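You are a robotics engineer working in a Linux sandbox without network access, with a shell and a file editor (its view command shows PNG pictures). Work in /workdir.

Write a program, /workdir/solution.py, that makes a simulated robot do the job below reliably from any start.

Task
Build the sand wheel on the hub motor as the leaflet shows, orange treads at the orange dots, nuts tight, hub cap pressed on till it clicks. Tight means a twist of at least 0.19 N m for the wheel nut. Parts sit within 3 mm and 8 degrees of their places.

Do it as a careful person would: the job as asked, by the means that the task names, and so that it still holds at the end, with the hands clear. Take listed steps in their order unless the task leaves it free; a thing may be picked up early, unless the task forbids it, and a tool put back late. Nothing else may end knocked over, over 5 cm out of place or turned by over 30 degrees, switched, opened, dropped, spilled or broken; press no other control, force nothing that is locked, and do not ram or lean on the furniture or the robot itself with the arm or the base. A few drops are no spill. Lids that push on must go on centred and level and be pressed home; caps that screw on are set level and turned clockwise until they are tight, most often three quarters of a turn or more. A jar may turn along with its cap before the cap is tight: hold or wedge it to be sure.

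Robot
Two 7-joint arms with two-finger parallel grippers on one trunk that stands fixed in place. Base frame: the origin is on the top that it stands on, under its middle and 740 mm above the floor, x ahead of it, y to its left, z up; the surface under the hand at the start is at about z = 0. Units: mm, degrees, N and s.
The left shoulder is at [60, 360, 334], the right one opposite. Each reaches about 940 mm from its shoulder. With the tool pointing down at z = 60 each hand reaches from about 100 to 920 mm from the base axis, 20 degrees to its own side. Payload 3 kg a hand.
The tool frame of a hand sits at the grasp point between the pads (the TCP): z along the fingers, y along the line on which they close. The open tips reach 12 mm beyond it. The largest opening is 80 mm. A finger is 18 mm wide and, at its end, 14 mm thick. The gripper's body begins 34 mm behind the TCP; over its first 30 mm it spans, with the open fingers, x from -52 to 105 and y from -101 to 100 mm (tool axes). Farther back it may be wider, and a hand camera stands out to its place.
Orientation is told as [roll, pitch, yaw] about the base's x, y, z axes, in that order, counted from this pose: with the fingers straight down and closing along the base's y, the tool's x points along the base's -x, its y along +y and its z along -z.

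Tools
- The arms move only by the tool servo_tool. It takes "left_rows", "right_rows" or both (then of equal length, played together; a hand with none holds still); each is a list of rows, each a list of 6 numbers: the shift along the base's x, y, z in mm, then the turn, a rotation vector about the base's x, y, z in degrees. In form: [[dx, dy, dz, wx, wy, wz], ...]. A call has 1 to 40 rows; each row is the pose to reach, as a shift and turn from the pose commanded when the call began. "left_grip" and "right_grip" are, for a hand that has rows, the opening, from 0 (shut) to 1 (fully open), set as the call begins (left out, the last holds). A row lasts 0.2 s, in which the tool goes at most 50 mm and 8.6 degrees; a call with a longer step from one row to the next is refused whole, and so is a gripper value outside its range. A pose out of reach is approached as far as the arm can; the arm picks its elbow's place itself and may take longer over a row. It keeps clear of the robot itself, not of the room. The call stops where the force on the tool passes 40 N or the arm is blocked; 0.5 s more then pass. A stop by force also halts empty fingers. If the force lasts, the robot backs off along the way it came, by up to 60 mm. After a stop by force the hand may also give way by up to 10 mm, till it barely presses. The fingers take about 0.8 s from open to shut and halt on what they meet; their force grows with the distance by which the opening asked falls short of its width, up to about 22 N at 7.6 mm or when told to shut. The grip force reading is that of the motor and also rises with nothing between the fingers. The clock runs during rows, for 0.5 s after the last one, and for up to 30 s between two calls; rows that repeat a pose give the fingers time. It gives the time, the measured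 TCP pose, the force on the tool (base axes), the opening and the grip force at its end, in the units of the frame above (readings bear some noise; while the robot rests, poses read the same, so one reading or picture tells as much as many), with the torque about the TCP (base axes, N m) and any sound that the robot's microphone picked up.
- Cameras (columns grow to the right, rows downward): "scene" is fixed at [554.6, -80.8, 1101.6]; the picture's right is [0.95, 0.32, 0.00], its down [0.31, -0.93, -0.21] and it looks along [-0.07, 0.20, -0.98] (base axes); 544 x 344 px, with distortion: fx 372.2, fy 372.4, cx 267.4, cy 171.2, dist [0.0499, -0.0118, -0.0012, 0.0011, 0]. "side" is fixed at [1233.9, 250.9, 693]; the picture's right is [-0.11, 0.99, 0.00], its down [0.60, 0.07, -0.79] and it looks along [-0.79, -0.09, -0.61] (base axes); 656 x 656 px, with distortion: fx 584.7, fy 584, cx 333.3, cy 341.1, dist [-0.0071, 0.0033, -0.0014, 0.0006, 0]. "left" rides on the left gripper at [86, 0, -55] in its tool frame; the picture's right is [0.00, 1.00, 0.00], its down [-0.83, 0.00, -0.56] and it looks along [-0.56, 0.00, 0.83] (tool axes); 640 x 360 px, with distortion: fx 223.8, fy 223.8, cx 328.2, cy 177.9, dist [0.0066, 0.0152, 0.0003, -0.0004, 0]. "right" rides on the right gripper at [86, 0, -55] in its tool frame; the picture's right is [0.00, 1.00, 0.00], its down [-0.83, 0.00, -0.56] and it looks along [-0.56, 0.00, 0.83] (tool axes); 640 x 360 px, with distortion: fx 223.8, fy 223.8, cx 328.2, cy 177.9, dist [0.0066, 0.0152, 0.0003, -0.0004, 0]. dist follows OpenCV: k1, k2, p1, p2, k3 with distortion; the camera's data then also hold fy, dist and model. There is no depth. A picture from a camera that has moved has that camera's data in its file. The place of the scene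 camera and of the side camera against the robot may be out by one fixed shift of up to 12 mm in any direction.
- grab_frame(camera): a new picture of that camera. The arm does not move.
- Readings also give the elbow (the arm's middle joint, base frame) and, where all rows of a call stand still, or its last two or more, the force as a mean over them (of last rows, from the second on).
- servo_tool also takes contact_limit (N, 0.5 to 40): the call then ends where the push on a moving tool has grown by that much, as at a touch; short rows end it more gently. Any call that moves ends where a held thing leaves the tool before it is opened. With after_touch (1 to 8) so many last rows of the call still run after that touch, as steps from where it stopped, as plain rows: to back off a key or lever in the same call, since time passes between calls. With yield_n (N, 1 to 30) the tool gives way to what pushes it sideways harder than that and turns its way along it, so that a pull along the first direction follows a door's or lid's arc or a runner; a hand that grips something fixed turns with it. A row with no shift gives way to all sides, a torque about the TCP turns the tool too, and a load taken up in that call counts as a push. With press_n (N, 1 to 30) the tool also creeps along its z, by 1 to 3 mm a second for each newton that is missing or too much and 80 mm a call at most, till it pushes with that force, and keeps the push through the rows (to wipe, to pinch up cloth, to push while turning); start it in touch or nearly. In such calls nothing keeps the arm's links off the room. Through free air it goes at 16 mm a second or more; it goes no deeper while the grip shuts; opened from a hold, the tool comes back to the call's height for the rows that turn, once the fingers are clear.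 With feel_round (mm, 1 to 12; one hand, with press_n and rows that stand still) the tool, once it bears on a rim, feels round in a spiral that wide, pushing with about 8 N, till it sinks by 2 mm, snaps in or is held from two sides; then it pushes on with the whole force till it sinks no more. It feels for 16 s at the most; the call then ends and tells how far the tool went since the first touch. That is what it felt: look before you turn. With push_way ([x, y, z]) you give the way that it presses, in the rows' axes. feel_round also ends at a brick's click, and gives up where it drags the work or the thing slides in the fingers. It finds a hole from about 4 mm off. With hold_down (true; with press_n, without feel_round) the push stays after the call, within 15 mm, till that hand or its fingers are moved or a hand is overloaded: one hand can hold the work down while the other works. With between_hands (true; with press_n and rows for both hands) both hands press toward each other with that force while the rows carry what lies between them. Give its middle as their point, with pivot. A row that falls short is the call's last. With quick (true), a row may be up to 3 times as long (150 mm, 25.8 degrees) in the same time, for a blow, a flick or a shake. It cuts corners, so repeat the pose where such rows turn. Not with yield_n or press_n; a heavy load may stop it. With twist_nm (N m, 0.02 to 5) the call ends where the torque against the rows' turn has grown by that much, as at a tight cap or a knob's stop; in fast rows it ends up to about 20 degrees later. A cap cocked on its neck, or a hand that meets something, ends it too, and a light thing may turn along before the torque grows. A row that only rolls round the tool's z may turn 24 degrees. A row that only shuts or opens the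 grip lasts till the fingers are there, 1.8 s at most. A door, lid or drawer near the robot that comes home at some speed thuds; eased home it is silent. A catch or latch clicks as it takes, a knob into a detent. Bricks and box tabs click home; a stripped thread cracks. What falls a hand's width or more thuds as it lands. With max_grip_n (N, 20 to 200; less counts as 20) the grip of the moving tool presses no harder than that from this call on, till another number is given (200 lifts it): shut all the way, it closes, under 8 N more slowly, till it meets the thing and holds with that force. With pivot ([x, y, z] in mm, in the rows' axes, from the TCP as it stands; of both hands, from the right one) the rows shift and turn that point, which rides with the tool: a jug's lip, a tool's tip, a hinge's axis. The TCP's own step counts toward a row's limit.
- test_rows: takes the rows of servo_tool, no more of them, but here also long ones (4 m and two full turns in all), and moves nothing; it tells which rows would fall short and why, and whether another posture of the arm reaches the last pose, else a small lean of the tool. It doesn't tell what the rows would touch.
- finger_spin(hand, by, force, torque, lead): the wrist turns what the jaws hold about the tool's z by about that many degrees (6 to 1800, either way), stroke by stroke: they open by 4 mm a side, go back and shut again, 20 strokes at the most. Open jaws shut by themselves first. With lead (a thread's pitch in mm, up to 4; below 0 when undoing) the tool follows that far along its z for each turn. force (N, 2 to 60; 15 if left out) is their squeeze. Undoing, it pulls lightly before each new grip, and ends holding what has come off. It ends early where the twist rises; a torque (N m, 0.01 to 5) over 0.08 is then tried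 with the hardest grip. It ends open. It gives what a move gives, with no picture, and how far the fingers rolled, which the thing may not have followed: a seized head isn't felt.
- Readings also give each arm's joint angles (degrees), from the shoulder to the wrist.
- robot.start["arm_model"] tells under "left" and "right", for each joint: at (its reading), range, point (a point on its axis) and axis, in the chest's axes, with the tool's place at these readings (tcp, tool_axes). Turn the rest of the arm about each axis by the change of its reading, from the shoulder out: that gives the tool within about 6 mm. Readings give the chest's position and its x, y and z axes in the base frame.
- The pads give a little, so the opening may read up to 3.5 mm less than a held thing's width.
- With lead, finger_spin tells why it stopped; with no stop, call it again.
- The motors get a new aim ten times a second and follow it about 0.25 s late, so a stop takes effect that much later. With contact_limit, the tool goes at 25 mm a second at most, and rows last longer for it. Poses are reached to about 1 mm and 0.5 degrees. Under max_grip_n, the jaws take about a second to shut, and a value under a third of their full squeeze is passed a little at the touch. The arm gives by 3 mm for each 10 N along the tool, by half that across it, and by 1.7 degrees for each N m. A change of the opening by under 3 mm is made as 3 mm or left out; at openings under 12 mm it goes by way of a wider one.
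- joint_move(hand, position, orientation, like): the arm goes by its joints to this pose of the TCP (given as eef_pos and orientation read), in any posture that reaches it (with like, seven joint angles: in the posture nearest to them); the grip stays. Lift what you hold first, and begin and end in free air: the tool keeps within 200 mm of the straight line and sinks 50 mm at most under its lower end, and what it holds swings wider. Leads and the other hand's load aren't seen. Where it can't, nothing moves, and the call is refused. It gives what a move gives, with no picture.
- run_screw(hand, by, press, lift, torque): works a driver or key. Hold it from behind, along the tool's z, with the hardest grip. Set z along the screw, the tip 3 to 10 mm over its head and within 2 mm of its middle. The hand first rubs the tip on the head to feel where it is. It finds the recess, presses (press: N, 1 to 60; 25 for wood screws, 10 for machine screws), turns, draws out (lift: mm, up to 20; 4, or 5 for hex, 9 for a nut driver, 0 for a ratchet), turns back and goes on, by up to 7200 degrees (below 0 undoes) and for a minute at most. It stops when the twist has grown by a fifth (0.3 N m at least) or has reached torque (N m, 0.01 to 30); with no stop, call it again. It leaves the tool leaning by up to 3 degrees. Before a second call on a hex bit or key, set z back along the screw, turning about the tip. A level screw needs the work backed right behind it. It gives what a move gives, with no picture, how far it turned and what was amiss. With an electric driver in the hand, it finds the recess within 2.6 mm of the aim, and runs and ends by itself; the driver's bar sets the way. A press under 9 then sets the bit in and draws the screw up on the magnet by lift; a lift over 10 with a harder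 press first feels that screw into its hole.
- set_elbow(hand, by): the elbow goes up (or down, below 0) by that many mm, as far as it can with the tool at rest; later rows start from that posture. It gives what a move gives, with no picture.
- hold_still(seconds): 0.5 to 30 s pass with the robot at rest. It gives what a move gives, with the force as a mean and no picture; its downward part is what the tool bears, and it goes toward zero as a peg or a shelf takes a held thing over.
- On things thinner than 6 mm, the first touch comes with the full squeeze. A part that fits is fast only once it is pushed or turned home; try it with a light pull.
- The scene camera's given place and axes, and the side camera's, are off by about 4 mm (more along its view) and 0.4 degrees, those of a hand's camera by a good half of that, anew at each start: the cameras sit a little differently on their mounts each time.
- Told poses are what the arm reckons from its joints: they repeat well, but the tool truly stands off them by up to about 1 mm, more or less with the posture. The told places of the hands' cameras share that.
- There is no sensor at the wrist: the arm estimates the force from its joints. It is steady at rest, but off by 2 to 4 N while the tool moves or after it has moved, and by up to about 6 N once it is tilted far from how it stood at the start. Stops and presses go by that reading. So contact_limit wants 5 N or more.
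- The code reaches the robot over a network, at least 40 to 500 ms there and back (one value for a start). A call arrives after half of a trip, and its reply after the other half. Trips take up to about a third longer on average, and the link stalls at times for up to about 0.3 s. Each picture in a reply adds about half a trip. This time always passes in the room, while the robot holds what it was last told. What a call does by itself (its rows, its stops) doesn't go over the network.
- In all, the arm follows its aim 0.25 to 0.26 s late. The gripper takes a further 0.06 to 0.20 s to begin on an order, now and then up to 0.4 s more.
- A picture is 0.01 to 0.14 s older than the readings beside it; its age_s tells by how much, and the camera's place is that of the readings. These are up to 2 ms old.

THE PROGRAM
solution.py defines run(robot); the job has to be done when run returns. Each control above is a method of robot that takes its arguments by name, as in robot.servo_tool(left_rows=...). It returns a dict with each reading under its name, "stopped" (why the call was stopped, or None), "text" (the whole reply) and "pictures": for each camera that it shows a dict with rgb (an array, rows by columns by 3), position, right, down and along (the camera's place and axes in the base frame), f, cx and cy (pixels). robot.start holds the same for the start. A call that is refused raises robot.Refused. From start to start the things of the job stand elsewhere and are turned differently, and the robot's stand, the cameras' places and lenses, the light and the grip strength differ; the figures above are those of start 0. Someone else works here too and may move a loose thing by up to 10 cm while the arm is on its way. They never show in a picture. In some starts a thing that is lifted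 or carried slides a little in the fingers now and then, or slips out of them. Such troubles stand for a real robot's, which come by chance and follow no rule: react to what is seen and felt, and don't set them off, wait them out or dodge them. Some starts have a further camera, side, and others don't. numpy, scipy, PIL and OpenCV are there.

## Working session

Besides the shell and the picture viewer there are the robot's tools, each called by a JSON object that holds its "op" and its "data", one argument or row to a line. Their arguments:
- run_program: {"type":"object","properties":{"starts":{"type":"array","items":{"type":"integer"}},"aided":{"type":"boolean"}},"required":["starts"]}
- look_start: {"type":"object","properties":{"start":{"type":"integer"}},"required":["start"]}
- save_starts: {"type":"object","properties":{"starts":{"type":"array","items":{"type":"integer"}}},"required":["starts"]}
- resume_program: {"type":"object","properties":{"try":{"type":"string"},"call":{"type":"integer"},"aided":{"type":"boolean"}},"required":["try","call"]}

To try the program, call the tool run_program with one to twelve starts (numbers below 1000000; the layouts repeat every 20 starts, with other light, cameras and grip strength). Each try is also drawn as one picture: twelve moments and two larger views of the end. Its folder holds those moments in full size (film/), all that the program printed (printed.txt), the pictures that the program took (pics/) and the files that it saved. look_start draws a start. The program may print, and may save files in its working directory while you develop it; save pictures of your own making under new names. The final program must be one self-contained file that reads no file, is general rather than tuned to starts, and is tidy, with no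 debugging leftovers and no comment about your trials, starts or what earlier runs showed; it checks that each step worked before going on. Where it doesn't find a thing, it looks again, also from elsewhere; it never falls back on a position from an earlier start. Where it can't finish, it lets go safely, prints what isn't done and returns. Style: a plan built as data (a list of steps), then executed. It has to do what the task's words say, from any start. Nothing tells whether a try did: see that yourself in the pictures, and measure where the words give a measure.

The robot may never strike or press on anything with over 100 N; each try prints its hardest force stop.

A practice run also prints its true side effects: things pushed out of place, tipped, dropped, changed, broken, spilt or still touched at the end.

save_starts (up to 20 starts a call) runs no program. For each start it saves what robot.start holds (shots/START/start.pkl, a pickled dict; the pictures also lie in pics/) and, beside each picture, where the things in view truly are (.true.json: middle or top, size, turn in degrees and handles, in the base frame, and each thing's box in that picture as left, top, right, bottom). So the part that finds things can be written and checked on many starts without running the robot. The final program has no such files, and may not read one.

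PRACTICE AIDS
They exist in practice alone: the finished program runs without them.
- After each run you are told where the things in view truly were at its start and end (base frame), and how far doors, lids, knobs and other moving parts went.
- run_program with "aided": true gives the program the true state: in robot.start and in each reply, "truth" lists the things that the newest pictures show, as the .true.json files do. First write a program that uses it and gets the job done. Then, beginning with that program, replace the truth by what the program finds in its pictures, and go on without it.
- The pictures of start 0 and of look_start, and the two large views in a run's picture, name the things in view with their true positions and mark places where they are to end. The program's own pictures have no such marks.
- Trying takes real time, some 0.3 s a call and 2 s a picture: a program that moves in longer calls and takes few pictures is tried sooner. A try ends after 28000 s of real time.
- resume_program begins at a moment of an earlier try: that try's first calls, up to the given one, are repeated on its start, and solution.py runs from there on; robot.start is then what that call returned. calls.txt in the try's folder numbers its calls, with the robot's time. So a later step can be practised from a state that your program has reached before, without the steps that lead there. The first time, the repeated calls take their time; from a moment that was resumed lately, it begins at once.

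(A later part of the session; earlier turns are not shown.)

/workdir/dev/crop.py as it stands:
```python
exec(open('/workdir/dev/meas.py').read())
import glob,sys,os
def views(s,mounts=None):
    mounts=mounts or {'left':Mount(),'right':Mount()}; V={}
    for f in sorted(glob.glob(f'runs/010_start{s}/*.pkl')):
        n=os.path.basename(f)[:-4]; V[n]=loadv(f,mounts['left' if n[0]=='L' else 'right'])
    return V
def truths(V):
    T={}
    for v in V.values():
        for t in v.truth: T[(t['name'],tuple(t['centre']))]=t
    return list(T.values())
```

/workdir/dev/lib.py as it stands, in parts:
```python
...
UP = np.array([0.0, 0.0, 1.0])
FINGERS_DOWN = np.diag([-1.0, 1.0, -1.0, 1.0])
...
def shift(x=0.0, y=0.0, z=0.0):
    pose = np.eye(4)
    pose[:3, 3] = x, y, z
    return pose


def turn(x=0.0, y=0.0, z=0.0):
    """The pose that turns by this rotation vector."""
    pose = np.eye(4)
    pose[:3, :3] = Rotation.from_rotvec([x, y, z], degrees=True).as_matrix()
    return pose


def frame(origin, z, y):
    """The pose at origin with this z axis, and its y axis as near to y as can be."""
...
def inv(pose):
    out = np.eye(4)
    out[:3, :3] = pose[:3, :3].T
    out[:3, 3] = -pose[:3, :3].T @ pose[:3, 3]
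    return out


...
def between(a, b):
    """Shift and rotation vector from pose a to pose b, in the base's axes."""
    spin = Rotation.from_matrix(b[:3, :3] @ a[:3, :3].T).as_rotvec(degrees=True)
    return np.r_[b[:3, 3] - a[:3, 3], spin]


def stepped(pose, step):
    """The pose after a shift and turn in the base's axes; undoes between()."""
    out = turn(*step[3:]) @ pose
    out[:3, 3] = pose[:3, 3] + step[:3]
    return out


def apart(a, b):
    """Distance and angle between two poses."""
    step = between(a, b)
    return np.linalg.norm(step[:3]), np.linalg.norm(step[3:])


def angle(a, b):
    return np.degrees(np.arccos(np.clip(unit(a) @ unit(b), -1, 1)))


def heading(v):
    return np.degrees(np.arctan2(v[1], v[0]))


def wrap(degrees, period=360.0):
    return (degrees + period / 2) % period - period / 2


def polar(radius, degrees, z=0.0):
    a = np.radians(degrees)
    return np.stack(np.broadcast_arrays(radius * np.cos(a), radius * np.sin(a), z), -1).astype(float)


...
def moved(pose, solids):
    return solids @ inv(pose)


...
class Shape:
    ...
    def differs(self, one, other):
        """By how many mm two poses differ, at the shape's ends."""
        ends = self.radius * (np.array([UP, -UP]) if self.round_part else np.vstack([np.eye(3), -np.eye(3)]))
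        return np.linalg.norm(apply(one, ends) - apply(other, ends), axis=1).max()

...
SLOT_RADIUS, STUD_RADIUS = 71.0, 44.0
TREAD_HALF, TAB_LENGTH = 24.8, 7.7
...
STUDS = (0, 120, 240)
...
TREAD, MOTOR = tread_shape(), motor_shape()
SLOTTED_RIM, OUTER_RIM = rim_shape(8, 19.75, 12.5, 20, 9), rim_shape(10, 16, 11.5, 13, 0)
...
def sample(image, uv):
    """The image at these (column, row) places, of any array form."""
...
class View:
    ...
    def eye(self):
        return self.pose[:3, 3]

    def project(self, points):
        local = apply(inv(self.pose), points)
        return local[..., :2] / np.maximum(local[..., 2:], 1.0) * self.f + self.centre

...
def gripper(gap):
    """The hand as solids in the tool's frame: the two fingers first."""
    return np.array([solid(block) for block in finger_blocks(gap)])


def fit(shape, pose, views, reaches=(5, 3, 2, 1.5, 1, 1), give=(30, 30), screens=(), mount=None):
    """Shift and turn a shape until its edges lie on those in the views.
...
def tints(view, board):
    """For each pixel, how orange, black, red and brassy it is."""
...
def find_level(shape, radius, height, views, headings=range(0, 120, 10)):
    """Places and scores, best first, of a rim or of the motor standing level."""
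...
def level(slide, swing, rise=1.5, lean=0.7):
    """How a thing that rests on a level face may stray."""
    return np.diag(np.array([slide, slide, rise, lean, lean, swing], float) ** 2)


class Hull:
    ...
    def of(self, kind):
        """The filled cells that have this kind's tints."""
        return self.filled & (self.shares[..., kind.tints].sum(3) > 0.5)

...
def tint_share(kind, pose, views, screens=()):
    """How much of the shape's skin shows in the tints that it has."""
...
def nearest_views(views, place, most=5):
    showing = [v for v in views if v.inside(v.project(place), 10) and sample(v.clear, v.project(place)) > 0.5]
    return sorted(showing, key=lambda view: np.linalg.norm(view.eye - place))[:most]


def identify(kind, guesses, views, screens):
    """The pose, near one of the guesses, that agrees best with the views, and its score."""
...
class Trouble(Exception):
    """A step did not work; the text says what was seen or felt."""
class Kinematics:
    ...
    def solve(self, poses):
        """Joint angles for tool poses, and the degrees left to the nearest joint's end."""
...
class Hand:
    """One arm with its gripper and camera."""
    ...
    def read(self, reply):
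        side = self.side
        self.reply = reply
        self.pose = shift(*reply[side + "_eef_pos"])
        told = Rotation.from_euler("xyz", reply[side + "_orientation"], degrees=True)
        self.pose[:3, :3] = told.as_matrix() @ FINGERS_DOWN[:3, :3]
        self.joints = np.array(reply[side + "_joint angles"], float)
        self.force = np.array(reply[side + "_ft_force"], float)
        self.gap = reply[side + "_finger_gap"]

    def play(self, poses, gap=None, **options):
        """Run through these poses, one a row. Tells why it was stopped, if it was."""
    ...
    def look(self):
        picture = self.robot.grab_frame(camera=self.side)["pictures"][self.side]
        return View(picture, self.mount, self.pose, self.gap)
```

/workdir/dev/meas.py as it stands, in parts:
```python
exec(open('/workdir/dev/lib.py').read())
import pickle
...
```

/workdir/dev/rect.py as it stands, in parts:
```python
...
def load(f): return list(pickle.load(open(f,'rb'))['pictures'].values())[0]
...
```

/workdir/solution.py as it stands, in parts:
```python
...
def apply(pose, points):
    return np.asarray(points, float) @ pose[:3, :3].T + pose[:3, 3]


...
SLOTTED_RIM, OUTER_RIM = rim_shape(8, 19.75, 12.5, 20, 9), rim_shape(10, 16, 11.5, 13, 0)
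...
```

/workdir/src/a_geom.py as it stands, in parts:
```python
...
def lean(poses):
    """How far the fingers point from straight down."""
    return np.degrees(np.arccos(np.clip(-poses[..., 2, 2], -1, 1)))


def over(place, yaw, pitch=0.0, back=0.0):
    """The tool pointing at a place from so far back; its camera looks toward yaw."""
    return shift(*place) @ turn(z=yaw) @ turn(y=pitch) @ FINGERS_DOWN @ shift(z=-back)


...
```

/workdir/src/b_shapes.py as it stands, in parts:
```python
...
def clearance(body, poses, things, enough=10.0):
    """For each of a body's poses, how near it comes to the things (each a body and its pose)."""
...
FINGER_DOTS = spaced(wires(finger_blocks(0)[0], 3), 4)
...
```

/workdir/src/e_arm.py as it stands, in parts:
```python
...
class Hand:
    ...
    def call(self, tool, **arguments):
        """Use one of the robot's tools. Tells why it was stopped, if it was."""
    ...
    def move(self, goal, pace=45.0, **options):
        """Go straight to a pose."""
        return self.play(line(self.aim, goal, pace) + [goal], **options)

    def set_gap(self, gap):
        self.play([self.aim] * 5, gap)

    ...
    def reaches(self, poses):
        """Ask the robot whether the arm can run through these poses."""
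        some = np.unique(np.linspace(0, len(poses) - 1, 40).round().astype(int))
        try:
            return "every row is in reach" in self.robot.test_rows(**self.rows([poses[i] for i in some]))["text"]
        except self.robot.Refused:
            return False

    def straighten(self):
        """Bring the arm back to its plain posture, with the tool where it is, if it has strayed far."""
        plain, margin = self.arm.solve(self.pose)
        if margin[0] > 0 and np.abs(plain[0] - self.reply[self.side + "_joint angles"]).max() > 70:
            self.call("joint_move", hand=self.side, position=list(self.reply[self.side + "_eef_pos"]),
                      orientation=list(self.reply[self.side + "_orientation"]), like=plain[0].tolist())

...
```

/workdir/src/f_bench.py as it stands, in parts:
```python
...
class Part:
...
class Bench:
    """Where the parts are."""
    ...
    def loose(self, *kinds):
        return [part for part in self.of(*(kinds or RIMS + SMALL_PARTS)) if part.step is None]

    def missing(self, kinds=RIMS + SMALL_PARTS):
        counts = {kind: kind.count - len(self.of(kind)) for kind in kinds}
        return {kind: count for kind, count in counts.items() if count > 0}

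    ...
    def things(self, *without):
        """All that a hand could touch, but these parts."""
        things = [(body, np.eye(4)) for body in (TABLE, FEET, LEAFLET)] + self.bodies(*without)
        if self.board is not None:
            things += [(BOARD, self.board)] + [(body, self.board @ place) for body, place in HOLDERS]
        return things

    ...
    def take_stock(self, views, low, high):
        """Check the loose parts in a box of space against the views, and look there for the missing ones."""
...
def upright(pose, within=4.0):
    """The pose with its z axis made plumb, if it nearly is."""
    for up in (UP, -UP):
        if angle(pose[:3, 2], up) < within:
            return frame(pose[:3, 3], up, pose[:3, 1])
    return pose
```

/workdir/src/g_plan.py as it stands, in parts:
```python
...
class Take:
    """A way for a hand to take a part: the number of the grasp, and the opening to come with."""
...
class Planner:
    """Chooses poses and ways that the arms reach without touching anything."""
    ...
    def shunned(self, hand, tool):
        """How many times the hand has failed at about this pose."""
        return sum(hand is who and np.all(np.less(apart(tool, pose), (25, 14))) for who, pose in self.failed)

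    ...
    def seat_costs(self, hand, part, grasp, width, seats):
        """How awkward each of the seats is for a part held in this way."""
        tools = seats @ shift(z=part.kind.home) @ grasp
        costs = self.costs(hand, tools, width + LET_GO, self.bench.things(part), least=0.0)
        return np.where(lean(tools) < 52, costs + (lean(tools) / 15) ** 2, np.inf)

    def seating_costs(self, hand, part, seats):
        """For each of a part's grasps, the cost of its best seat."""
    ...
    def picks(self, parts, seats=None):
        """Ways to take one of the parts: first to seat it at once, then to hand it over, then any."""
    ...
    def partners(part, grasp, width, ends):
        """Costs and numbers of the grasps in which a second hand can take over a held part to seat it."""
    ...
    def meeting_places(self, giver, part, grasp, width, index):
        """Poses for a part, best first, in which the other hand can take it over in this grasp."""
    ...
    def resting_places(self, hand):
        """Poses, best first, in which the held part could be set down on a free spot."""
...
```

```bash
cd /workdir; cat > src/h_job.py <<'E'


# ---------------------------------------------------------------- doing the job

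HOMES = {"left": over((430, 400, 330), -10), "right": over((420, -340, 390), 20)}

# Where the hands look over the bench from: x and y from the motor's axis, yaw and pitch.
SURVEY = {"right": [(300, -60, 20, 0), (210, 80, 70, 0), (90, 100, 90, 10), (-50, 110, 90, 10),
                    (-180, 100, 110, 10), (-290, 60, 110, 0), (-250, -40, 60, 10)],
          "left": [(-150, 170, -150, 20), (-30, 160, -90, 15), (110, 160, -90, 15), (230, 170, -90, 15),
                   (340, 170, -90, 10), (330, 200, 10, 10)]}


class Job:
    def __init__(self, robot):
        self.hands = [Hand(robot, side, HOMES[side]) for side in ("left", "right")]
        self.bench = Bench()
        self.planner = Planner(self.bench, self.hands)
        self.done = set()
        self.lost = []      # where parts were last known that have gone missing

    # ------------------------------------------------------------ moving

    def travel(self, hand, goal, gap=None, then=()):
        """Go through free air, if there is a way; the other hand makes room unless they work together."""
        other = self.planner.other(hand)
        if goal is not hand.home and not other.load:
            self.park(other)
        rows = self.planner.way(hand, goal, gap, then)
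        if rows is None:
            self.planner.failed.append((hand, then[-1] if len(then) else goal))
            return False
        stop = hand.play(rows, gap)
        self.check_load(hand)
        if not stop and 2.5 < apart(hand.pose, goal)[0] < 30:
            stop = hand.move(goal)
        if stop or apart(hand.pose, goal)[0] > 8:
            self.planner.failed.append((hand, then[-1] if len(then) else goal))
            raise Trouble(f"the {hand.side} hand did not get to {goal[:3, 3].round()}: {stop}")
        return True

    def park(self, hand):
        if apart(hand.pose, hand.home)[0] > 20:
            if not self.travel(hand, hand.home):
                hand.move(shift(z=60) @ hand.aim, contact_limit=10)
                if not self.travel(hand, hand.home):
                    raise Trouble(f"the {hand.side} hand has no way back to its side")
            hand.straighten()

    def check_load(self, hand):
        if hand.load and hand.reply["stopped"]:
            hand.play([hand.aim] * 3)
        if hand.load and hand.gap < 4:
            part, hand.load = hand.load, None
            self.lose(part)
            raise Trouble(f"the {part.kind.name} slipped out of the {hand.side} hand at {part.place.round()}")

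    # ------------------------------------------------------------ looking

    def look(self, hand):
        view = hand.look()
        if self.bench.board is not None:
            view.tints = tints(view, moved(self.bench.board, BOARD.solids), BOARD_TOP)
        return view

    def look_round(self, place, count, hands=None, back=130.0, pitches=(0,)):
        """Views of a place from up to so many sides."""
        views, hands = [], hands or sorted(self.hands, key=lambda hand: np.linalg.norm(hand.pose[:3, 3] - place))
        sides = list(zip(np.arange(count) * 360 / count - 150, itertools.cycle(pitches)))
        for hand in hands:
            for yaw, pitch in list(sides):
                tools = np.array([over(place, yaw + a, pitch + b, back) for b in (0, 20) for a in (0, 30, -30)])
                able = np.isfinite(self.planner.costs(hand, tools, 80, self.bench.things(), (), 9.0))
                if any(self.travel(hand, tool, 80) for tool in tools[able][:2]):
                    views.append(self.look(hand))
                    sides.remove((yaw, pitch))
        return views

    def lose(self, part):
        self.bench.parts.remove(part)
        self.done.discard(part.step)
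        self.lost.append(part.place.copy())

    def find_motor(self):
        hand = self.hands[1]
        for x, y, yaw in ((470, -30, 90), (470, 20, 0), (330, 0, 60), (620, 0, 60)):
            if self.travel(hand, over((x, y, 300), yaw, 20), 80):
                pose, score = find_level(MOTOR, 55, FLANGE_HEIGHT, self.look(hand), range(0, 360, 15))[0]
                if score > SURE + 0.1:
                    self.bench.parts = [Part(HUB, upright(pose), "fixed")]
                    return
        raise Trouble("the hub motor is not to be seen")

    def calibrate(self):
        """Learn how each hand's camera sits, from the motor seen from all sides."""
        motor, poses = self.bench.of(HUB)[0], []
        near = [heading(motor.pose[:3, 0]) + a for a in (-4, 0, 4)]
        for hand in self.hands:
            hand.mount.error, hand.mount.offset = np.eye(4), np.zeros(3)
            views = self.look_round(motor.place, 4, [hand], 155, (-10, 22))
            seen = [(view, *find_level(MOTOR, 55, FLANGE_HEIGHT, view, near)[0]) for view in views]
            seen = [(view, pose) for view, pose, score in seen if score > SURE and apart(pose, motor.pose)[0] < 30]
            if len(seen) < 3:
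                raise Trouble(f"the {hand.side} camera showed the motor in only {len(seen)} views")
            slopes = np.vstack([np.c_[np.eye(3), -view.told[:3, :3]] for view, _ in seen] + [np.r_[UP, 0, 0, 0]])
            places = np.concatenate([pose[:3, 3] for _, pose in seen] + [[FLANGE_HEIGHT]])
            place, error = np.split(np.linalg.lstsq(slopes, places, rcond=None)[0], 2)
            hand.mount.error = shift(*error)
            pose, score = fit(MOTOR, frame(place, UP, seen[0][1][:3, 1]), [view for view, _ in seen],
                              give=level(3, 2, 0.5, 0.15), mount=hand.mount)
            if score < SURE + 0.1:
                raise Trouble(f"the {hand.side} camera's views of the motor do not agree")
            poses.append(upright(pose))
        motor.pose = stepped(poses[0], between(*poses) / 2)
        for hand, pose in zip(self.hands, poses):
            hand.mount.offset = motor.place - pose[:3, 3]
        self.bench.board = motor.pose @ shift(z=-FLANGE_HEIGHT) @ turn(z=-90)

    def survey(self, aside=0.0):
        """Look over the whole bench for the parts."""
        views = []
        for hand in self.hands[::-1]:
            for x, y, yaw, pitch in SURVEY[hand.side]:
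                tools = [self.bench.board @ over((x + aside, y, z), yaw + aside, pitch) for z in (180, 230)]
                if any(self.travel(hand, tool, 80) for tool in tools):
                    views.append(self.look(hand))
        self.bench.take_stock(views, np.array([0, -140, 1.5]), np.array([930, 340, 75]))

    def search(self, place):
        """Look for missing parts round a place."""
        low = np.array([place[0] - 150, place[1] - 150, 1.5])
        on_wheel = np.linalg.norm((place - self.bench.of(HUB)[0].place)[:2]) < 200
        views = self.look_round(np.r_[place[:2], 60 if on_wheel else 20], 5, back=170)
        if len(views) > 2:
            self.bench.take_stock(views, low, low + [300, 300, 180 if on_wheel else 80])

    def sight(self, hand, part, guesses, view=None):
        """Fit a part in the hand's camera, beginning at the guesses. Tells the pose and its score."""
        other = self.planner.other(hand)
        screens = np.concatenate([self.bench.screens(part), moved(other.pose, gripper(round(other.gap)).solids)])
        return identify(part.kind, guesses, [view or self.look(hand)], screens)

    def sight_load(self, hand):
        """See how the part really sits in the fingers. Gives the view."""
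        part, view = hand.load, self.look(hand)
        pose, score = self.sight(hand, part, [part.pose], view)
        if score < SURE + 0.1:
            slips = [hand.pose @ shift(x, 0, z) @ turn(y=a) @ inv(hand.grasp)
                     for x in (-6, 0, 6) for z in (-6, 0, 6, 12) for a in (-40, -20, 0, 20, 40)]
            pose, score = max((pose, score), self.sight(hand, part, slips, view), key=lambda guess: guess[1])
        if score > SURE - 0.1:
            part.pose, hand.grasp = pose, inv(pose) @ hand.pose
        return view

    # ------------------------------------------------------------ taking and giving

    def grip(self, take):
        """From the stand-off, close in on a part and shut the jaws on it."""
        hand, start = take.hand, take.hand.aim
        hand.move(take.tool @ shift(z=8 - STAND_OFF))
        hand.move(take.tool, 5, contact_limit=10)
        short = apart(hand.pose, take.tool)[0]
        if short < 3.5:
            hand.set_gap(0)
            if abs(hand.gap - take.width) < 4.5:
                return
        felt = f"shut to {hand.gap} mm" if short < 3.5 else f"stopped {short:.0f} mm short"
        hand.set_gap(take.gap)
        hand.move(start)
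        self.planner.failed.append((hand, take.tool))
        raise Trouble(f"the {hand.side} hand {felt} at the {take.part.kind.name}")

    def release(self, hand):
        hand.load = None
        hand.set_gap(hand.gap + LET_GO)
        hand.move(hand.aim @ shift(z=-STAND_OFF), 20)

    def pick(self, parts, seats=None):
        """Lift one of the parts. Gives the hand that holds it."""
        refused = len(self.planner.failed)
        for take in self.planner.picks(parts, seats):
            hand, part = take.hand, take.part
            if len(self.planner.failed) > refused + 25:
                break
            if len(self.planner.failed) > refused and self.planner.shunned(hand, take.tool):
                continue
            if not self.travel(hand, take.tool @ shift(z=-STAND_OFF), take.gap, [take.tool]):
                continue
            flips = [part.pose @ turn(x=180)] if part.kind.shape.round_part else []
            pose, score = self.sight(hand, part, [part.pose] + flips)
            if score < SURE - 0.05 or part.kind.shape.differs(pose, part.pose) > 7:
                self.planner.failed.append((hand, take.tool))
                self.lose(part)
                raise Trouble(f"the {part.kind.name} at {part.place.round()} is not as it was seen before")
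            part.pose = upright(pose, 1.5 if part.kind in RIMS else 4.0)
            self.grip(take)
            hand.load, hand.grasp = part, inv(part.pose) @ hand.pose
            hand.move(shift(z=20) @ hand.aim, 5)
            hand.move(shift(z=30) @ hand.aim, 15)
            self.check_load(hand)
            self.sight_load(hand)
            return hand
        return None

    def hand_over(self, giver, seats):
        """Pass the held part to the other hand, in a grasp that can seat it."""
        part, taker = giver.load, self.planner.other(giver)
        ends, tried = self.planner.seating_costs(taker, part, seats), 0
        for _, index in self.planner.partners(part, giver.grasp, giver.gap, ends)[:8]:
            take = Take(taker, part, index, part.kind.grasps.widths[index] + 14, 0.0)
            for place in self.planner.meeting_places(giver, part, giver.grasp, giver.gap, index)[:3]:
                tried += 1
                if tried > 8 or not self.travel(giver, place @ giver.grasp):
                    continue
                self.sight_load(giver)
                if not self.travel(taker, take.tool @ shift(z=-STAND_OFF), take.gap, [take.tool]):
                    continue
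                pose, score = self.sight(taker, part, [part.pose])
                if score > SURE:
                    giver.grasp, part.pose = inv(pose) @ giver.pose, pose
                if clearance(gripper(round(take.gap)), take.tool, [(gripper(round(giver.gap)), giver.pose)])[0] < 0.5:
                    raise Trouble(f"the {part.kind.name} has slid too far to be handed over")
                self.grip(take)
                taker.load, taker.grasp = part, inv(part.pose) @ taker.pose
                self.release(giver)
                self.park(giver)
                self.check_load(taker)
                self.sight_load(taker)
                return taker
        raise Trouble(f"the hands found no way to pass the {part.kind.name} on")

    def set_down(self, hand):
        """Set the held part down on a free spot."""
        part = hand.load
        for place in self.planner.resting_places(hand):
            if self.travel(hand, shift(z=30) @ place @ hand.grasp, then=[place @ hand.grasp]):
                self.sight_load(hand)
                hand.move(shift(z=12) @ place @ hand.grasp, 10)
                hand.move(shift(z=-4) @ place @ hand.grasp, 2, contact_limit=6)
                self.check_load(hand)
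                self.release(hand)
                part.pose, score = self.sight(hand, part, [place])
                if score < SURE:
                    self.lose(part)
                return
        raise Trouble(f"there is no free spot in reach for the {part.kind.name}")

    def move_aside(self, parts):
        hand = self.pick(parts)
        if hand is None:
            raise Trouble(f"no hand can take the {parts[0].kind.name} at {parts[0].place.round()}")
        self.set_down(hand)

    def make_room(self):
        """Move aside each part that the wheel would cover or shut in as it grows."""
        wheel = (WHOLE_WHEEL, self.bench.board)
        for part in self.bench.loose(*SMALL_PARTS):
            if np.linalg.norm((part.place - self.bench.board[:3, 3])[:2]) < 190:
                takes = self.planner.takes(part, self.bench.things(*self.bench.loose()) + [wheel])
                lifted = [shift(z=rise) @ part.pose for rise in (0, 30, 60)]
                if len(takes) < 6 or clearance(part.kind.shape, lifted, [wheel]).min() < 0:
                    self.move_aside([part])

    # ------------------------------------------------------------ building

    def seat_of(self, step):
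        return self.bench.of(step.base)[0].pose @ step.seat

    def mount(self, step):
        """Fetch a part of the step's kind and seat it."""
        kind = step.kind
        if not self.bench.loose(kind):
            self.survey(aside=25.0 * (-1) ** len(self.planner.failed))
        parts = self.bench.loose(kind)
        if not parts:
            raise Trouble(f"no loose {kind.name} is to be seen")
        seats = np.array([self.seat_of(step) @ turn(z=a) for a in range(0, 360, kind.symmetry)])
        way_in = [shift(z=rise) @ seats[0] for rise in (0, 30, 60)]
        for part in self.bench.loose():
            if clearance(kind.shape, way_in, [(part.kind.shape, part.pose)]).min() < 0:
                if part.kind is kind:
                    parts = [part]
                else:
                    self.move_aside([part])
        hand = self.pick(parts, seats)
        if hand is None:
            others = [part for part in self.bench.loose(*SMALL_PARTS) if part not in parts]
            self.move_aside(sorted(others, key=lambda part: np.linalg.norm(part.place - parts[0].place))[:1] or parts)
            raise Trouble(f"the {kind.name} was shut in")
        if not np.isfinite(self.planner.seat_costs(hand, hand.load, hand.grasp, hand.gap, seats)).any():
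            hand = self.hand_over(hand, seats)
        self.seat(hand, step, seats)

    def aim_at_seat(self, hand, step, seat):
        """Look at the held part and at what it goes on, in one picture. Gives the seat as seen."""
        view, base = self.sight_load(hand), self.bench.of(step.base)[0]
        pose, score = fit(base.kind.shape, base.pose, [view], (2, 1.5, 1, 1), level(1, 0.3, 0.7, 0.2), self.bench.screens(base))
        if not np.isfinite(self.planner.seat_costs(hand, hand.load, hand.grasp, hand.gap, seat[None])[0]):
            raise Trouble(f"the {step.kind.name} has slid too far in the fingers to be seated")
        return pose @ inv(base.pose) @ seat if score > SURE else seat

    def seat(self, hand, step, seats):
        """Lower the held part into its place, let go, and see that it sits there."""
        part, kind = hand.load, step.kind
        above, near = shift(z=kind.entry + 30), shift(z=kind.entry + 9)
        if kind.shape is TREAD:
            above, near = shift(6, 0, 2 * TREAD_HALF + 18), shift(3) @ near
        costs = self.planner.seat_costs(hand, part, hand.grasp, hand.gap, seats)
        planned = next((seat for seat in seats[np.argsort(costs)[:min(3, np.isfinite(costs).sum())]]
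                        if self.travel(hand, seat @ above @ hand.grasp, then=[seat @ hand.grasp])), None)
        if planned is None:
            raise Trouble(f"the {hand.side} hand finds no way to seat the {kind.name}")
        seat = self.aim_at_seat(hand, step, planned)
        hand.move(seat @ above @ hand.grasp)
        for attempt in range(4):
            hand.move(seat @ near @ hand.grasp, 5, contact_limit=8)
            self.check_load(hand)
            seat = self.aim_at_seat(hand, step, planned)
            hand.move(seat @ shift(z=kind.entry + 3) @ hand.grasp, 4, contact_limit=8)
            hand.move(seat @ shift(z=kind.deepest) @ hand.grasp, 2 + kind.entry / 40, contact_limit=8)
            if attempt % 2 and (inv(seat) @ part.pose)[2, 3] > kind.home:
                hand.play([hand.aim] * 2, press_n=10, feel_round=3, push_way=[0, 0, -1])
            self.check_load(hand)
            height = (inv(seat) @ part.pose)[2, 3]
            if height < kind.home:
                break
            print(f"the {kind.name} stopped {height:.0f} mm over its seat")
            hand.move(shift(z=max(0, kind.entry + 6 - height)) @ hand.aim, 5)
        else:
            hand.move(seat @ above @ hand.grasp, 10)
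            raise Trouble(f"the {kind.name} does not go in")
        self.release(hand)
        part.pose, part.step = seat @ shift(z=kind.rest), step
        self.confirm(hand, part)

    def sits(self, part):
        """Whether a part, as last seen, is where its step puts it."""
        off = inv(self.seat_of(part.step)) @ part.pose
        turned = 0 if part.kind.shape.round_part else wrap(heading(off[:3, 0]), part.kind.symmetry)
        return (np.hypot(*off[:2, 3]) < 2.8 and -3 < off[2, 3] < part.kind.rest + 3.5
                and abs(turned) < 7 and angle(off[:3, 2], UP) < (2.5 if part.kind in RIMS else 7))

    def confirm(self, hand, part):
        """See that a part is in its seat; if one view leaves doubt, look from all sides."""
        expected = part.pose
        part.pose, score = self.sight(hand, part, [expected])
        if score < SURE or not self.sits(part):
            self.verify([part], self.look_round(expected[:3, 3], 3, back=110))

    def verify(self, parts, views):
        """Check seated parts against the views; those that are not in place are loose or lost again."""
        wrong = []
        for part in parts:
            part.pose, score = identify(part.kind, [part.pose], views, self.bench.screens(part))
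            if score < SURE - 0.05:
                self.lose(part)
                wrong.append(part)
            elif not self.sits(part):
                self.done.discard(part.step)
                part.step = None
                wrong.append(part)
        if wrong:
            raise Trouble("not in place: " + ", ".join(f"{part.kind.name} at {part.place.round()}" for part in wrong))

    def check_treads(self):
        rim = self.bench.of(WHITE_RIM)[0]
        views = self.look_round(rim.place + 30 * UP, 4, back=130)
        self.verify(self.bench.of(ORANGE_TREAD, BLACK_TREAD), views)

    def above(self, place, gap, height):
        """Bring a hand, fingers down, to this height over a place on the wheel."""
        tools = np.array([over(place + height * UP, yaw) for yaw in range(0, 360, 30)])
        options = [(cost + np.linalg.norm(hand.pose[:3, 3] - place) / 200 + abs(joint + 45) / 60, i, hand.side)
                   for hand in self.hands for i, (cost, joint) in enumerate(zip(
                       self.planner.costs(hand, tools, gap, self.bench.things()), hand.arm.solve(tools)[0][:, 6]))]
        for cost, i, side in sorted(options)[:8]:
            hand = self.hands[side == "right"]
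            if np.isfinite(cost) and self.travel(hand, tools[i], gap):
                return hand
        raise Trouble(f"no hand gets over {place.round()}")

    def seated_by(self, step):
        return next(part for part in self.bench.parts if part.step is step)

    def screw_down(self, step):
        """Turn a nut down its stud until the wrist feels it tight."""
        nut, seat = self.seated_by(step), self.seat_of(step)[:3, 3]
        hand = self.above(seat, 38, 50)
        for _ in range(8):
            self.confirm(hand, nut)
            hand = self.above(seat, 38, 50) if np.linalg.norm((hand.pose[:3, 3] - seat)[:2]) > 3 else hand
            height = np.clip(nut.place[2] - seat[2] - 0.5, 0.5, 7)
            top = frame(seat + 50 * UP, -UP, hand.aim[:3, 1])
            hand.move(top, gap=38)
            hand.move(shift(z=height + 15.5 - 50) @ top, 5, contact_limit=10)
            stop = hand.call("finger_spin", hand=hand.side, by=780, torque=0.3, lead=1.0)
            hand.move(shift(z=25) @ hand.aim, 10)
            hand.move(top)
            if stop and height < 4 and ("twist" in stop or "N m" in stop):
                return
        raise Trouble("the nut does not come tight")

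    def press_home(self, step):
        """Press the cap down with the shut fingers until it clicks."""
        cap, seat = self.seated_by(step), self.seat_of(step)[:3, 3]
        hand = self.above(seat, 0, 45)
        top, touching = hand.aim, shift(z=-22) @ hand.aim
        for force in (18, 30, 30):
            hand.move(touching, 2, contact_limit=6)
            hand.play([hand.aim] * 8, press_n=force)
            hand.move(top, 10)
            hand.move(top)
            if force > 18 and any("snap" in either.heard or "click" in either.heard for either in self.hands):
                hand.move(shift(z=20) @ top, gap=60)
                self.confirm(hand, cap)
                return
        raise Trouble("the cap has not clicked")

    def clear_hands(self):
        for hand in self.hands:
            self.park(hand)

    # ------------------------------------------------------------ mending

    def tidy_up(self):
        """After trouble: set down what a hand still holds, and look for what has gone missing."""
        for hand in self.hands:
            self.check_load(hand)
            if hand.load:
                self.park(self.planner.other(hand))
                self.set_down(hand)
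        while self.lost:
            place = self.lost.pop()
            if self.bench.missing():
                self.search(place)

    def let_go(self):
        """Lower what a hand still holds until it rests, open the jaws and clear the hands."""
        for hand in self.hands:
            if hand.load:
                hand.move(shift(z=-hand.pose[2, 3]) @ hand.aim, 5, contact_limit=8)
                self.release(hand)
        self.clear_hands()
E
cat > src/z_run.py <<'E'


# ---------------------------------------------------------------- the plan

@dataclass(eq=False)
class Step:
    """One thing to do: an action of the job, and for a part its kind and its seat on a base part."""
    words: str
    action: object
    kind: Kind = None
    base: Kind = None
    seat: np.ndarray = None


def mounting(words, kind, base, seat):
    return Step(words, Job.mount, kind, base, seat)


def on(earlier, words, action):
    """A step that works on the part which an earlier step has seated."""
    return Step(words, lambda job, _: action(job, earlier))


def plain(words, action):
    return Step(words, lambda job, _: action(job))


def slot(number):
    return turn(z=40 * number) @ shift(SLOT_RADIUS, 0, TREAD_HALF)


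NUTS = [mounting(f"set nut {i + 1} on its stud", WHEEL_NUT, BLUE_RIM, shift(*polar(STUD_RADIUS, a, 11.5)))
        for i, a in enumerate(STUDS)]
CAPPING = mounting("set the hub cap on", HUB_CAP, BLUE_RIM, shift(z=17.4))

PLAN = [
    plain("find the hub motor", Job.find_motor),
    plain("calibrate the hand cameras", Job.calibrate),
    plain("look for the parts", Job.survey),
    plain("make room round the motor", Job.make_room),
    mounting("put the slotted rim on the studs", WHITE_RIM, HUB, shift(z=8)),
    *[mounting(f"put an orange tread in slot {n + 1}", ORANGE_TREAD, WHITE_RIM, slot(n)) for n in (0, 3, 6)],
    *[mounting(f"put a black tread in slot {n + 1}", BLACK_TREAD, WHITE_RIM, slot(n)) for n in (1, 2, 4, 5, 7, 8)],
    plain("check the treads", Job.check_treads),
    mounting("put the outer rim on", BLUE_RIM, HUB, shift(z=63.7)),
    *[step for i, nut in enumerate(NUTS) for step in (nut, on(nut, f"screw nut {i + 1} down", Job.screw_down))],
    *[on(nut, f"tighten nut {i + 1} once more", Job.screw_down) for i, nut in enumerate(NUTS)],
    CAPPING,
    on(CAPPING, "press the hub cap home", Job.press_home),
    plain("clear the hands", Job.clear_hands),
]
TRIES = 10      # for each step


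def run(robot):
    job, tries = Job(robot), dict.fromkeys(PLAN, 0)
    while len(job.done) < len(PLAN):
        step = next(step for step in PLAN if step not in job.done)
        if tries[step] == TRIES:
            break
        tries[step] += 1
        print(step.words)
        try:
            job.tidy_up()
            step.action(job, step)
            job.done.add(step)
        except Trouble as trouble:
            print("  trouble:", trouble)
    else:
        print("The wheel is built.")
        return
    try:
        job.let_go()
    except Trouble as trouble:
        print("  trouble:", trouble)
    print("Not done:", "; ".join(step.words for step in PLAN if step not in job.done))
E
cat > dev/build.sh <<'E'
#!/bin/bash
# build.sh [extra.py ...] : solution.py = src (+ dev appendices)
cd /workdir; cat src/[a-z]_*.py > dev/lib.py
cat dev/lib.py "$@" > solution.py
E
bash dev/build.sh; time python3 -c "
exec(open('dev/lib.py').read())
for k in RIMS+SMALL_PARTS: print(k.name,len(k.grasps.poses),k.grasps.seating.sum(),len(k.shape.dots),{w:int((k.grasps.widths==w).sum()) for w in set(k.grasps.widths)})
print(len(gripper(40).dots),len(FINGER_DOTS),len(LEAFLET.dots),len(FEET.dots))
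import resource; print(resource.getrusage(0).ru_maxrss/1e3)"
```

```text
slotted rim 6 6 682 {np.float64(39.5): 6}
outer rim 12 12 488 {np.float64(32.5): 12}
orange tread 632 40 248 {np.float64(25.8): 290, np.float64(52.2): 246, np.float64(57.300000000000004): 96}
hub cap 1728 252 128 {np.int64(32): 1728}
black tread 632 40 248 {np.float64(25.8): 290, np.float64(52.2): 246, np.float64(57.300000000000004): 96}
wheel nut 1188 54 90 {np.float64(25.0): 864, np.float64(14.8): 324}
629 162 184 611
122.42
real	0m1.448s
user	0m2.288s
sys	0m0.139s
```

```bash
cd /workdir
cat > dev/mklay.py <<'E'
import os; os.environ['OPENBLAS_NUM_THREADS']='1'
exec(open('/workdir/dev/crop.py').read())
import time
cv2.setNumThreads(1)
out={}
for s in map(int,sys.argv[1:]):
    V=views(s); TT=truths(V); T={t['name']:t for t in TT}; t0=time.time()
    mot=shift(*T['hub motor']['centre'][:2],57)@turn(z=90)
    for side in 'LR':
        vs=[v for n,v in V.items() if n[0]==side]
        if side=='R': fit(SLOTTED_RIM,shift(*T['slotted rim']['centre'][:2],19)@turn(z=T['slotted rim']['yaw']+30),[V[n] for n in('R0','Rc0','Rc1','Rc2')],(12,8,5,3,2,1),(.5,.3),mount=vs[0].mount)
        fit(MOTOR,mot,vs,(12,8,5,3,2,1,1) if side=='L' else (3,2,1,1),(0.5,.2),mount=vs[0].mount)
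    B=Bench(); B.parts=[Part(HUB,mot,'fixed')]; B.board=mot@shift(z=-57)@turn(z=-90)
    for v in V.values(): v.tints=tints(v,moved(B.board,BOARD.solids),11.)
    B.take_stock(list(V.values()),np.array([0,-140,1.5]),np.array([930,340,75]))
    bad=[]
    for t in TT:
        c=[(np.linalg.norm(apply(p.pose,[3.6,0,-3.85] if p.kind.shape is TREAD else [0,0,0])[:2]-t['centre'][:2]),angle(p.pose[:3,2],UP)) for p in B.parts if p.kind.name==t['name']]
        if any(k.name==t['name'] for k in RIMS+SMALL_PARTS):
            d,tl=min(c) if c else (99,0)
            if d>3 or abs(tl-t['tilt'])>6: bad.append((t['name'],t['centre'],t['tilt'],round(d),round(tl)))
    import resource
    print(s,f'{time.time()-t0:.0f}s',resource.getrusage(0).ru_maxrss//1000,'MB',bad,flush=True)
    pickle.dump([(p.kind.name,p.pose) for p in B.parts],open(f'dev/lay{s}.pkl','wb'))
E
(python3 dev/mklay.py 1 2 5 8 9 11 & python3 dev/mklay.py 13 14 15 16 19; wait) 2>&1 | tail -30
```

```text
1 48s 193 MB []
13 56s 192 MB []
2 50s 201 MB []
14 52s 200 MB []
5 53s 201 MB [('outer rim', [188.0, -38.0, 23.0], 0, 99, 0)]
15 54s 203 MB [('hub cap', [77.0, 180.0, 14.0], 14, 1, 24)]
8 52s 203 MB []
16 53s 203 MB []
19 64s 204 MB []
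9 85s 203 MB [('black tread', [729.0, 115.0, 31.0], 71, 49, 0)]
11 53s 203 MB []
```

```bash
cd /workdir; cat > dev/f5.py <<'E'
exec(open('/workdir/dev/crop.py').read())
for s in (5,1,9):
    V=views(s); TT=truths(V); T={t['name']:t for t in TT}
    mot=shift(*T['hub motor']['centre'][:2],57)@turn(z=90)
    for side in 'LR':
        vs=[v for n,v in V.items() if n[0]==side]
        if side=='R': fit(SLOTTED_RIM,shift(*T['slotted rim']['centre'][:2],19)@turn(z=T['slotted rim']['yaw']+30),[V[n] for n in('R0','Rc0','Rc1','Rc2')],(12,8,5,3,2,1),(.5,.3),mount=vs[0].mount)
        print(fit(MOTOR,mot,vs,(12,8,5,3,2,1,1) if side=='L' else (3,2,1,1),(0.5,.2),mount=vs[0].mount)[1])
    board=mot@shift(z=-57)@turn(z=-90); R=shift(*T['outer rim']['centre'][:2],21)@turn(z=T['outer rim']['yaw']+30)
    for v in V.values(): v.tints=tints(v,moved(board,BOARD.solids),11.)
    for v in nearest_views(list(V.values()),R[:3,3],6):
        print(s,round(fit(OUTER_RIM,R,[v])[1],2),round(tint_share(BLUE_RIM,R,[v]),2),np.median(sample(v.rgb,v.project(apply(R,OUTER_RIM.skin))),0),np.median(v.mount.greys,0))
E
python3 dev/f5.py
cat > dev/fake.py <<'E'
import os,sys; os.environ['OPENBLAS_NUM_THREADS']='1'
exec(open('/workdir/dev/lib.py').read())
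import pickle,time
np.set_printoptions(precision=1,suppress=True,linewidth=170)
KINDS={k.name:k for k in (HUB,)+RIMS+SMALL_PARTS}
class Fake:
    class Refused(Exception): pass
    def __init__(s,n):
        s.start=pickle.load(open(f'/workdir/shots/{n%20}/start.pkl','rb')); s.t=0; s.n=0; s.tests=0; s.pose={}; s.gap={}; s.job=None
        for side in('left','right'):
            h=Hand(s,side,None); s.pose[side]=h.pose; s.gap[side]=80.
    def reply(s,**k):
        r=dict(stopped=None,text='',**k); s.n+=1
        for h in s.job.hands:
            P=s.pose[h.side]; r[h.side+'_eef_pos']=P[:3,3].copy(); r[h.side+'_orientation']=Rotation.from_matrix(P[:3,:3]@FINGERS_DOWN[:3,:3]).as_euler('xyz',degrees=True)
            r[h.side+'_finger_gap']=s.gap[h.side]; r[h.side+'_joint angles']=h.arm.solve(P)[0][0]
        return r
    def servo_tool(s,**a):
        for side in('left','right'):
            rows=a.get(side+'_rows')
            if rows is None: continue
            d=np.diff(np.vstack([np.zeros(6),rows]),axis=0); assert len(rows)<=40 and np.linalg.norm(d[:,:3],axis=1).max()<=50
            P=[s.pose[side]]+[stepped(s.pose[side],np.array(r)) for r in rows]; assert max(apart(p,q)[1] for p,q in zip(P,P[1:]))<=8.6
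            s.pose[side]=P[-1]; s.t+=0.2*len(rows)+0.8
            if side+'_grip' in a: s.gap[side]=80*a[side+'_grip'] or s.width
        return s.reply(**({'heard':'snap'} if 'press_n' in a else {}))
    def test_rows(s,**a):
        s.tests+=1; (k,rows),=a.items(); side=k[:-5]; h=s.job.hands[side=='right']
        m=h.arm.solve([stepped(s.pose[side],np.array(r)) for r in rows])[1]
        return dict(text='every row is in reach' if m.min()>-3 else 'short')
    def grab_frame(s,**a): return s.reply()
    def finger_spin(s,**a): s.job.spin(); return {**s.reply(),'stopped':'twist'}
class V: pass
def identify(kind,guesses,views,screens): return guesses[0],0.6
def fit(shape,pose,*a,**k): return pose,0.6
def go(n,verbose):
    R=Fake(n); job=Job(R); R.job=job; R.width=0; t0=time.time(); notes=[]
    job.look=lambda hand:(hand.call('grab_frame'),V())[1]
    job.bench.parts=[Part(KINDS[k],p,'fixed' if k=='hub motor' else None) for k,p in pickle.load(open(f'/workdir/dev/lay{n}.pkl','rb'))]
    job.bench.board=job.bench.parts[0].pose@shift(z=-57)@turn(z=-90); job.bench.take_stock=lambda *a:None
    g=job.grip
    def grip(take): R.width=take.width; notes.append(f'{take.hand.side[0]}:w{take.width:.0f},l{lean(take.tool):.0f},g{take.gap-take.width:.0f},c{take.cost:.0f}'); g(take); R.width=0
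    job.grip=grip
    sd=job.set_down
    def set_down(h): notes.append('ASIDE'); p=h.load; sd(h); notes.append(f'{p.place.round()} t{angle(p.pose[:3,2],UP):.0f}')
    job.set_down=set_down
    def spin():
        for p in job.bench.of(WHEEL_NUT):
            if p.step: p.pose[2,3]=job.seat_of(p.step)[2,3]
    job.spin=spin
    out=[]
    for h in job.hands:
        k=len(job.look_round(job.bench.parts[0].place,4,[h],155,(-10,22)))
        if k<4: out.append(f'calib {h.side} {k}')
    for step in PLAN[2:]:
        t1=time.time(); notes.clear(); f0=len(job.planner.failed)
        for k in range(3):
            try: job.tidy_up(); step.action(job,step); break
            except Trouble as t: notes.append('TROUBLE '+str(t))
        odd=len(notes)>1 or time.time()-t1>6 or len(job.planner.failed)>f0
        if verbose or odd: out.append(f"{step.words}: {' '.join(notes)} [{time.time()-t1:.0f}s fails {len(job.planner.failed)-f0}]")
    print(f'== {n}: cpu {time.time()-t0:.0f}s sim {R.t:.0f}s calls {R.n} tests {R.tests}\n  '+'\n  '.join(out),flush=True)
for n in sys.argv[1:]: go(int(n.rstrip('v')),n.endswith('v'))
E
python3 dev/fake.py 1v
```

```text
0.43395926451270506
0.5566106617342861
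5 0.54 0.93 [ 73.5 121.  173. ] [143.   143.25 132.09]
5 0.55 0.95 [ 42.5  78.5 119. ] [143.   143.25 132.09]
5 0.52 0.95 [ 35.   67.5 101.5] [143.   143.25 132.09]
5 0.55 0.91 [ 46.   80.  118.5] [146.25 142.21 129.81]
5 0.52 0.95 [ 39.  71. 107.] [146.25 142.21 129.81]
5 0.26 0.9 [ 49.  87. 129.] [143.   143.25 132.09]
0.5006256446854089
0.624584622101364
1 0.55 0.93 [ 65.  106.5 167.5] [131.38 128.5  127.49]
1 0.56 0.95 [ 37.5  70.  114.5] [131.38 128.5  127.49]
1 0.52 0.95 [ 36.   66.  107.5] [131.38 128.5  127.49]
1 0.6 0.92 [33.5 63.5 99. ] [134.06 135.06 126.75]
1 0.56 0.95 [ 34.  64. 101.] [134.06 135.06 126.75]
1 0.48 0.87 [ 45.  80. 130.] [131.38 128.5  127.49]
0.4805766154048233
0.5404642563813521
9 0.55 0.94 [ 67.5 108.  153. ] [132.   126.75 113.88]
9 0.54 0.95 [ 39.  70. 104.] [132.   126.75 113.88]
9 0.52 0.95 [34.5 63.5 93. ] [132.   126.75 113.88]
9 0.54 0.92 [ 43.  75. 107.] [146.51 140.45 123.88]
9 0.52 0.95 [ 42.   74.5 108.5] [146.51 140.45 123.88]
9 0.47 0.91 [ 43.  75. 109.] [132.   126.75 113.88]
== 1: cpu 10s sim 201s calls 129 tests 34
  look for the parts:  [3s fails 2]
  make room round the motor:  [1s fails 0]
  put the slotted rim on the studs: l:w40,l0,g14,c2 TROUBLE the hands found no way to pass the slotted rim on ASIDE [720. -50.  19.] t0 l:w40,l0,g14,c1 TROUBLE the hands found no way to pass the slotted rim on ASIDE [720. -50.  19.] t0 l:w40,l0,g14,c1 TROUBLE the hands found no way to pass the slotted rim on [1s fails 0]
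  put an orange tread in slot 1: ASIDE [720. -50.  19.] t0 l:w40,l0,g14,c1 ASIDE [720. -50.  19.] t0 l:w26,l0,g14,c1 [4s fails 0]
  put an orange tread in slot 4: l:w40,l0,g14,c1 ASIDE TROUBLE there is no free spot in reach for the slotted rim ASIDE TROUBLE there is no free spot in reach for the slotted rim ASIDE TROUBLE there is no free spot in reach for the slotted rim [0s fails 0]
  put an orange tread in slot 7: ASIDE TROUBLE there is no free spot in reach for the slotted rim ASIDE TROUBLE there is no free spot in reach for the slotted rim ASIDE TROUBLE there is no free spot in reach for the slotted rim [0s fails 0]
  put a black tread in slot 2: ASIDE TROUBLE there is no free spot in reach for the slotted rim ASIDE TROUBLE there is no free spot in reach for the slotted rim ASIDE TROUBLE there is no free spot in reach for the slotted rim [0s fails 0]
  put a black tread in slot 3: ASIDE TROUBLE there is no free spot in reach for the slotted rim ASIDE TROUBLE there is no free spot in reach for the slotted rim ASIDE TROUBLE there is no free spot in reach for the slotted rim [0s fails 0]
  put a black tread in slot 5: ASIDE TROUBLE there is no free spot in reach for the slotted rim ASIDE TROUBLE there is no free spot in reach for the slotted rim ASIDE TROUBLE there is no free spot in reach for the slotted rim [0s fails 0]
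  put a black tread in slot 6: ASIDE TROUBLE there is no free spot in reach for the slotted rim ASIDE TROUBLE there is no free spot in reach for the slotted rim ASIDE TROUBLE there is no free spot in reach for the slotted rim [0s fails 0]
  put a black tread in slot 8: ASIDE TROUBLE there is no free spot in reach for the slotted rim ASIDE TROUBLE there is no free spot in reach for the slotted rim ASIDE TROUBLE there is no free spot in reach for the slotted rim [0s fails 0]
  put a black tread in slot 9: ASIDE TROUBLE there is no free spot in reach for the slotted rim ASIDE TROUBLE there is no free spot in reach for the slotted rim ASIDE TROUBLE there is no free spot in reach for the slotted rim [0s fails 0]
  check the treads: ASIDE TROUBLE there is no free spot in reach for the slotted rim ASIDE TROUBLE there is no free spot in reach for the slotted rim ASIDE TROUBLE there is no free spot in reach for the slotted rim [0s fails 0]
  put the outer rim on: ASIDE TROUBLE there is no free spot in reach for the slotted rim ASIDE TROUBLE there is no free spot in reach for the slotted rim ASIDE TROUBLE there is no free spot in reach for the slotted rim [0s fails 0]
  set nut 1 on its stud: ASIDE TROUBLE there is no free spot in reach for the slotted rim ASIDE TROUBLE there is no free spot in reach for the slotted rim ASIDE TROUBLE there is no free spot in reach for the slotted rim [0s fails 0]
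  screw nut 1 down: ASIDE TROUBLE there is no free spot in reach for the slotted rim ASIDE TROUBLE there is no free spot in reach for the slotted rim ASIDE TROUBLE there is no free spot in reach for the slotted rim [0s fails 0]
  set nut 2 on its stud: ASIDE TROUBLE there is no free spot in reach for the slotted rim ASIDE TROUBLE there is no free spot in reach for the slotted rim ASIDE TROUBLE there is no free spot in reach for the slotted rim [0s fails 0]
  screw nut 2 down: ASIDE TROUBLE there is no free spot in reach for the slotted rim ASIDE TROUBLE there is no free spot in reach for the slotted rim ASIDE TROUBLE there is no free spot in reach for the slotted rim [0s fails 0]
  set nut 3 on its stud: ASIDE TROUBLE there is no free spot in reach for the slotted rim ASIDE TROUBLE there is no free spot in reach for the slotted rim ASIDE TROUBLE there is no free spot in reach for the slotted rim [0s fails 0]
  screw nut 3 down: ASIDE TROUBLE there is no free spot in reach for the slotted rim ASIDE TROUBLE there is no free spot in reach for the slotted rim ASIDE TROUBLE there is no free spot in reach for the slotted rim [0s fails 0]
  tighten nut 1 once more: ASIDE TROUBLE there is no free spot in reach for the slotted rim ASIDE TROUBLE there is no free spot in reach for the slotted rim ASIDE TROUBLE there is no free spot in reach for the slotted rim [0s fails 0]
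  tighten nut 2 once more: ASIDE TROUBLE there is no free spot in reach for the slotted rim ASIDE TROUBLE there is no free spot in reach for the slotted rim ASIDE TROUBLE there is no free spot in reach for the slotted rim [0s fails 0]
  tighten nut 3 once more: ASIDE TROUBLE there is no free spot in reach for the slotted rim ASIDE TROUBLE there is no free spot in reach for the slotted rim ASIDE TROUBLE there is no free spot in reach for the slotted rim [0s fails 0]
  set the hub cap on: ASIDE TROUBLE there is no free spot in reach for the slotted rim ASIDE TROUBLE there is no free spot in reach for the slotted rim ASIDE TROUBLE there is no free spot in reach for the slotted rim [0s fails 0]
  press the hub cap home: ASIDE TROUBLE there is no free spot in reach for the slotted rim ASIDE TROUBLE there is no free spot in reach for the slotted rim ASIDE TROUBLE there is no free spot in reach for the slotted rim [0s fails 0]
  clear the hands: ASIDE TROUBLE there is no free spot in reach for the slotted rim ASIDE TROUBLE there is no free spot in reach for the slotted rim ASIDE TROUBLE there is no free spot in reach for the slotted rim [0s fails 0]
```

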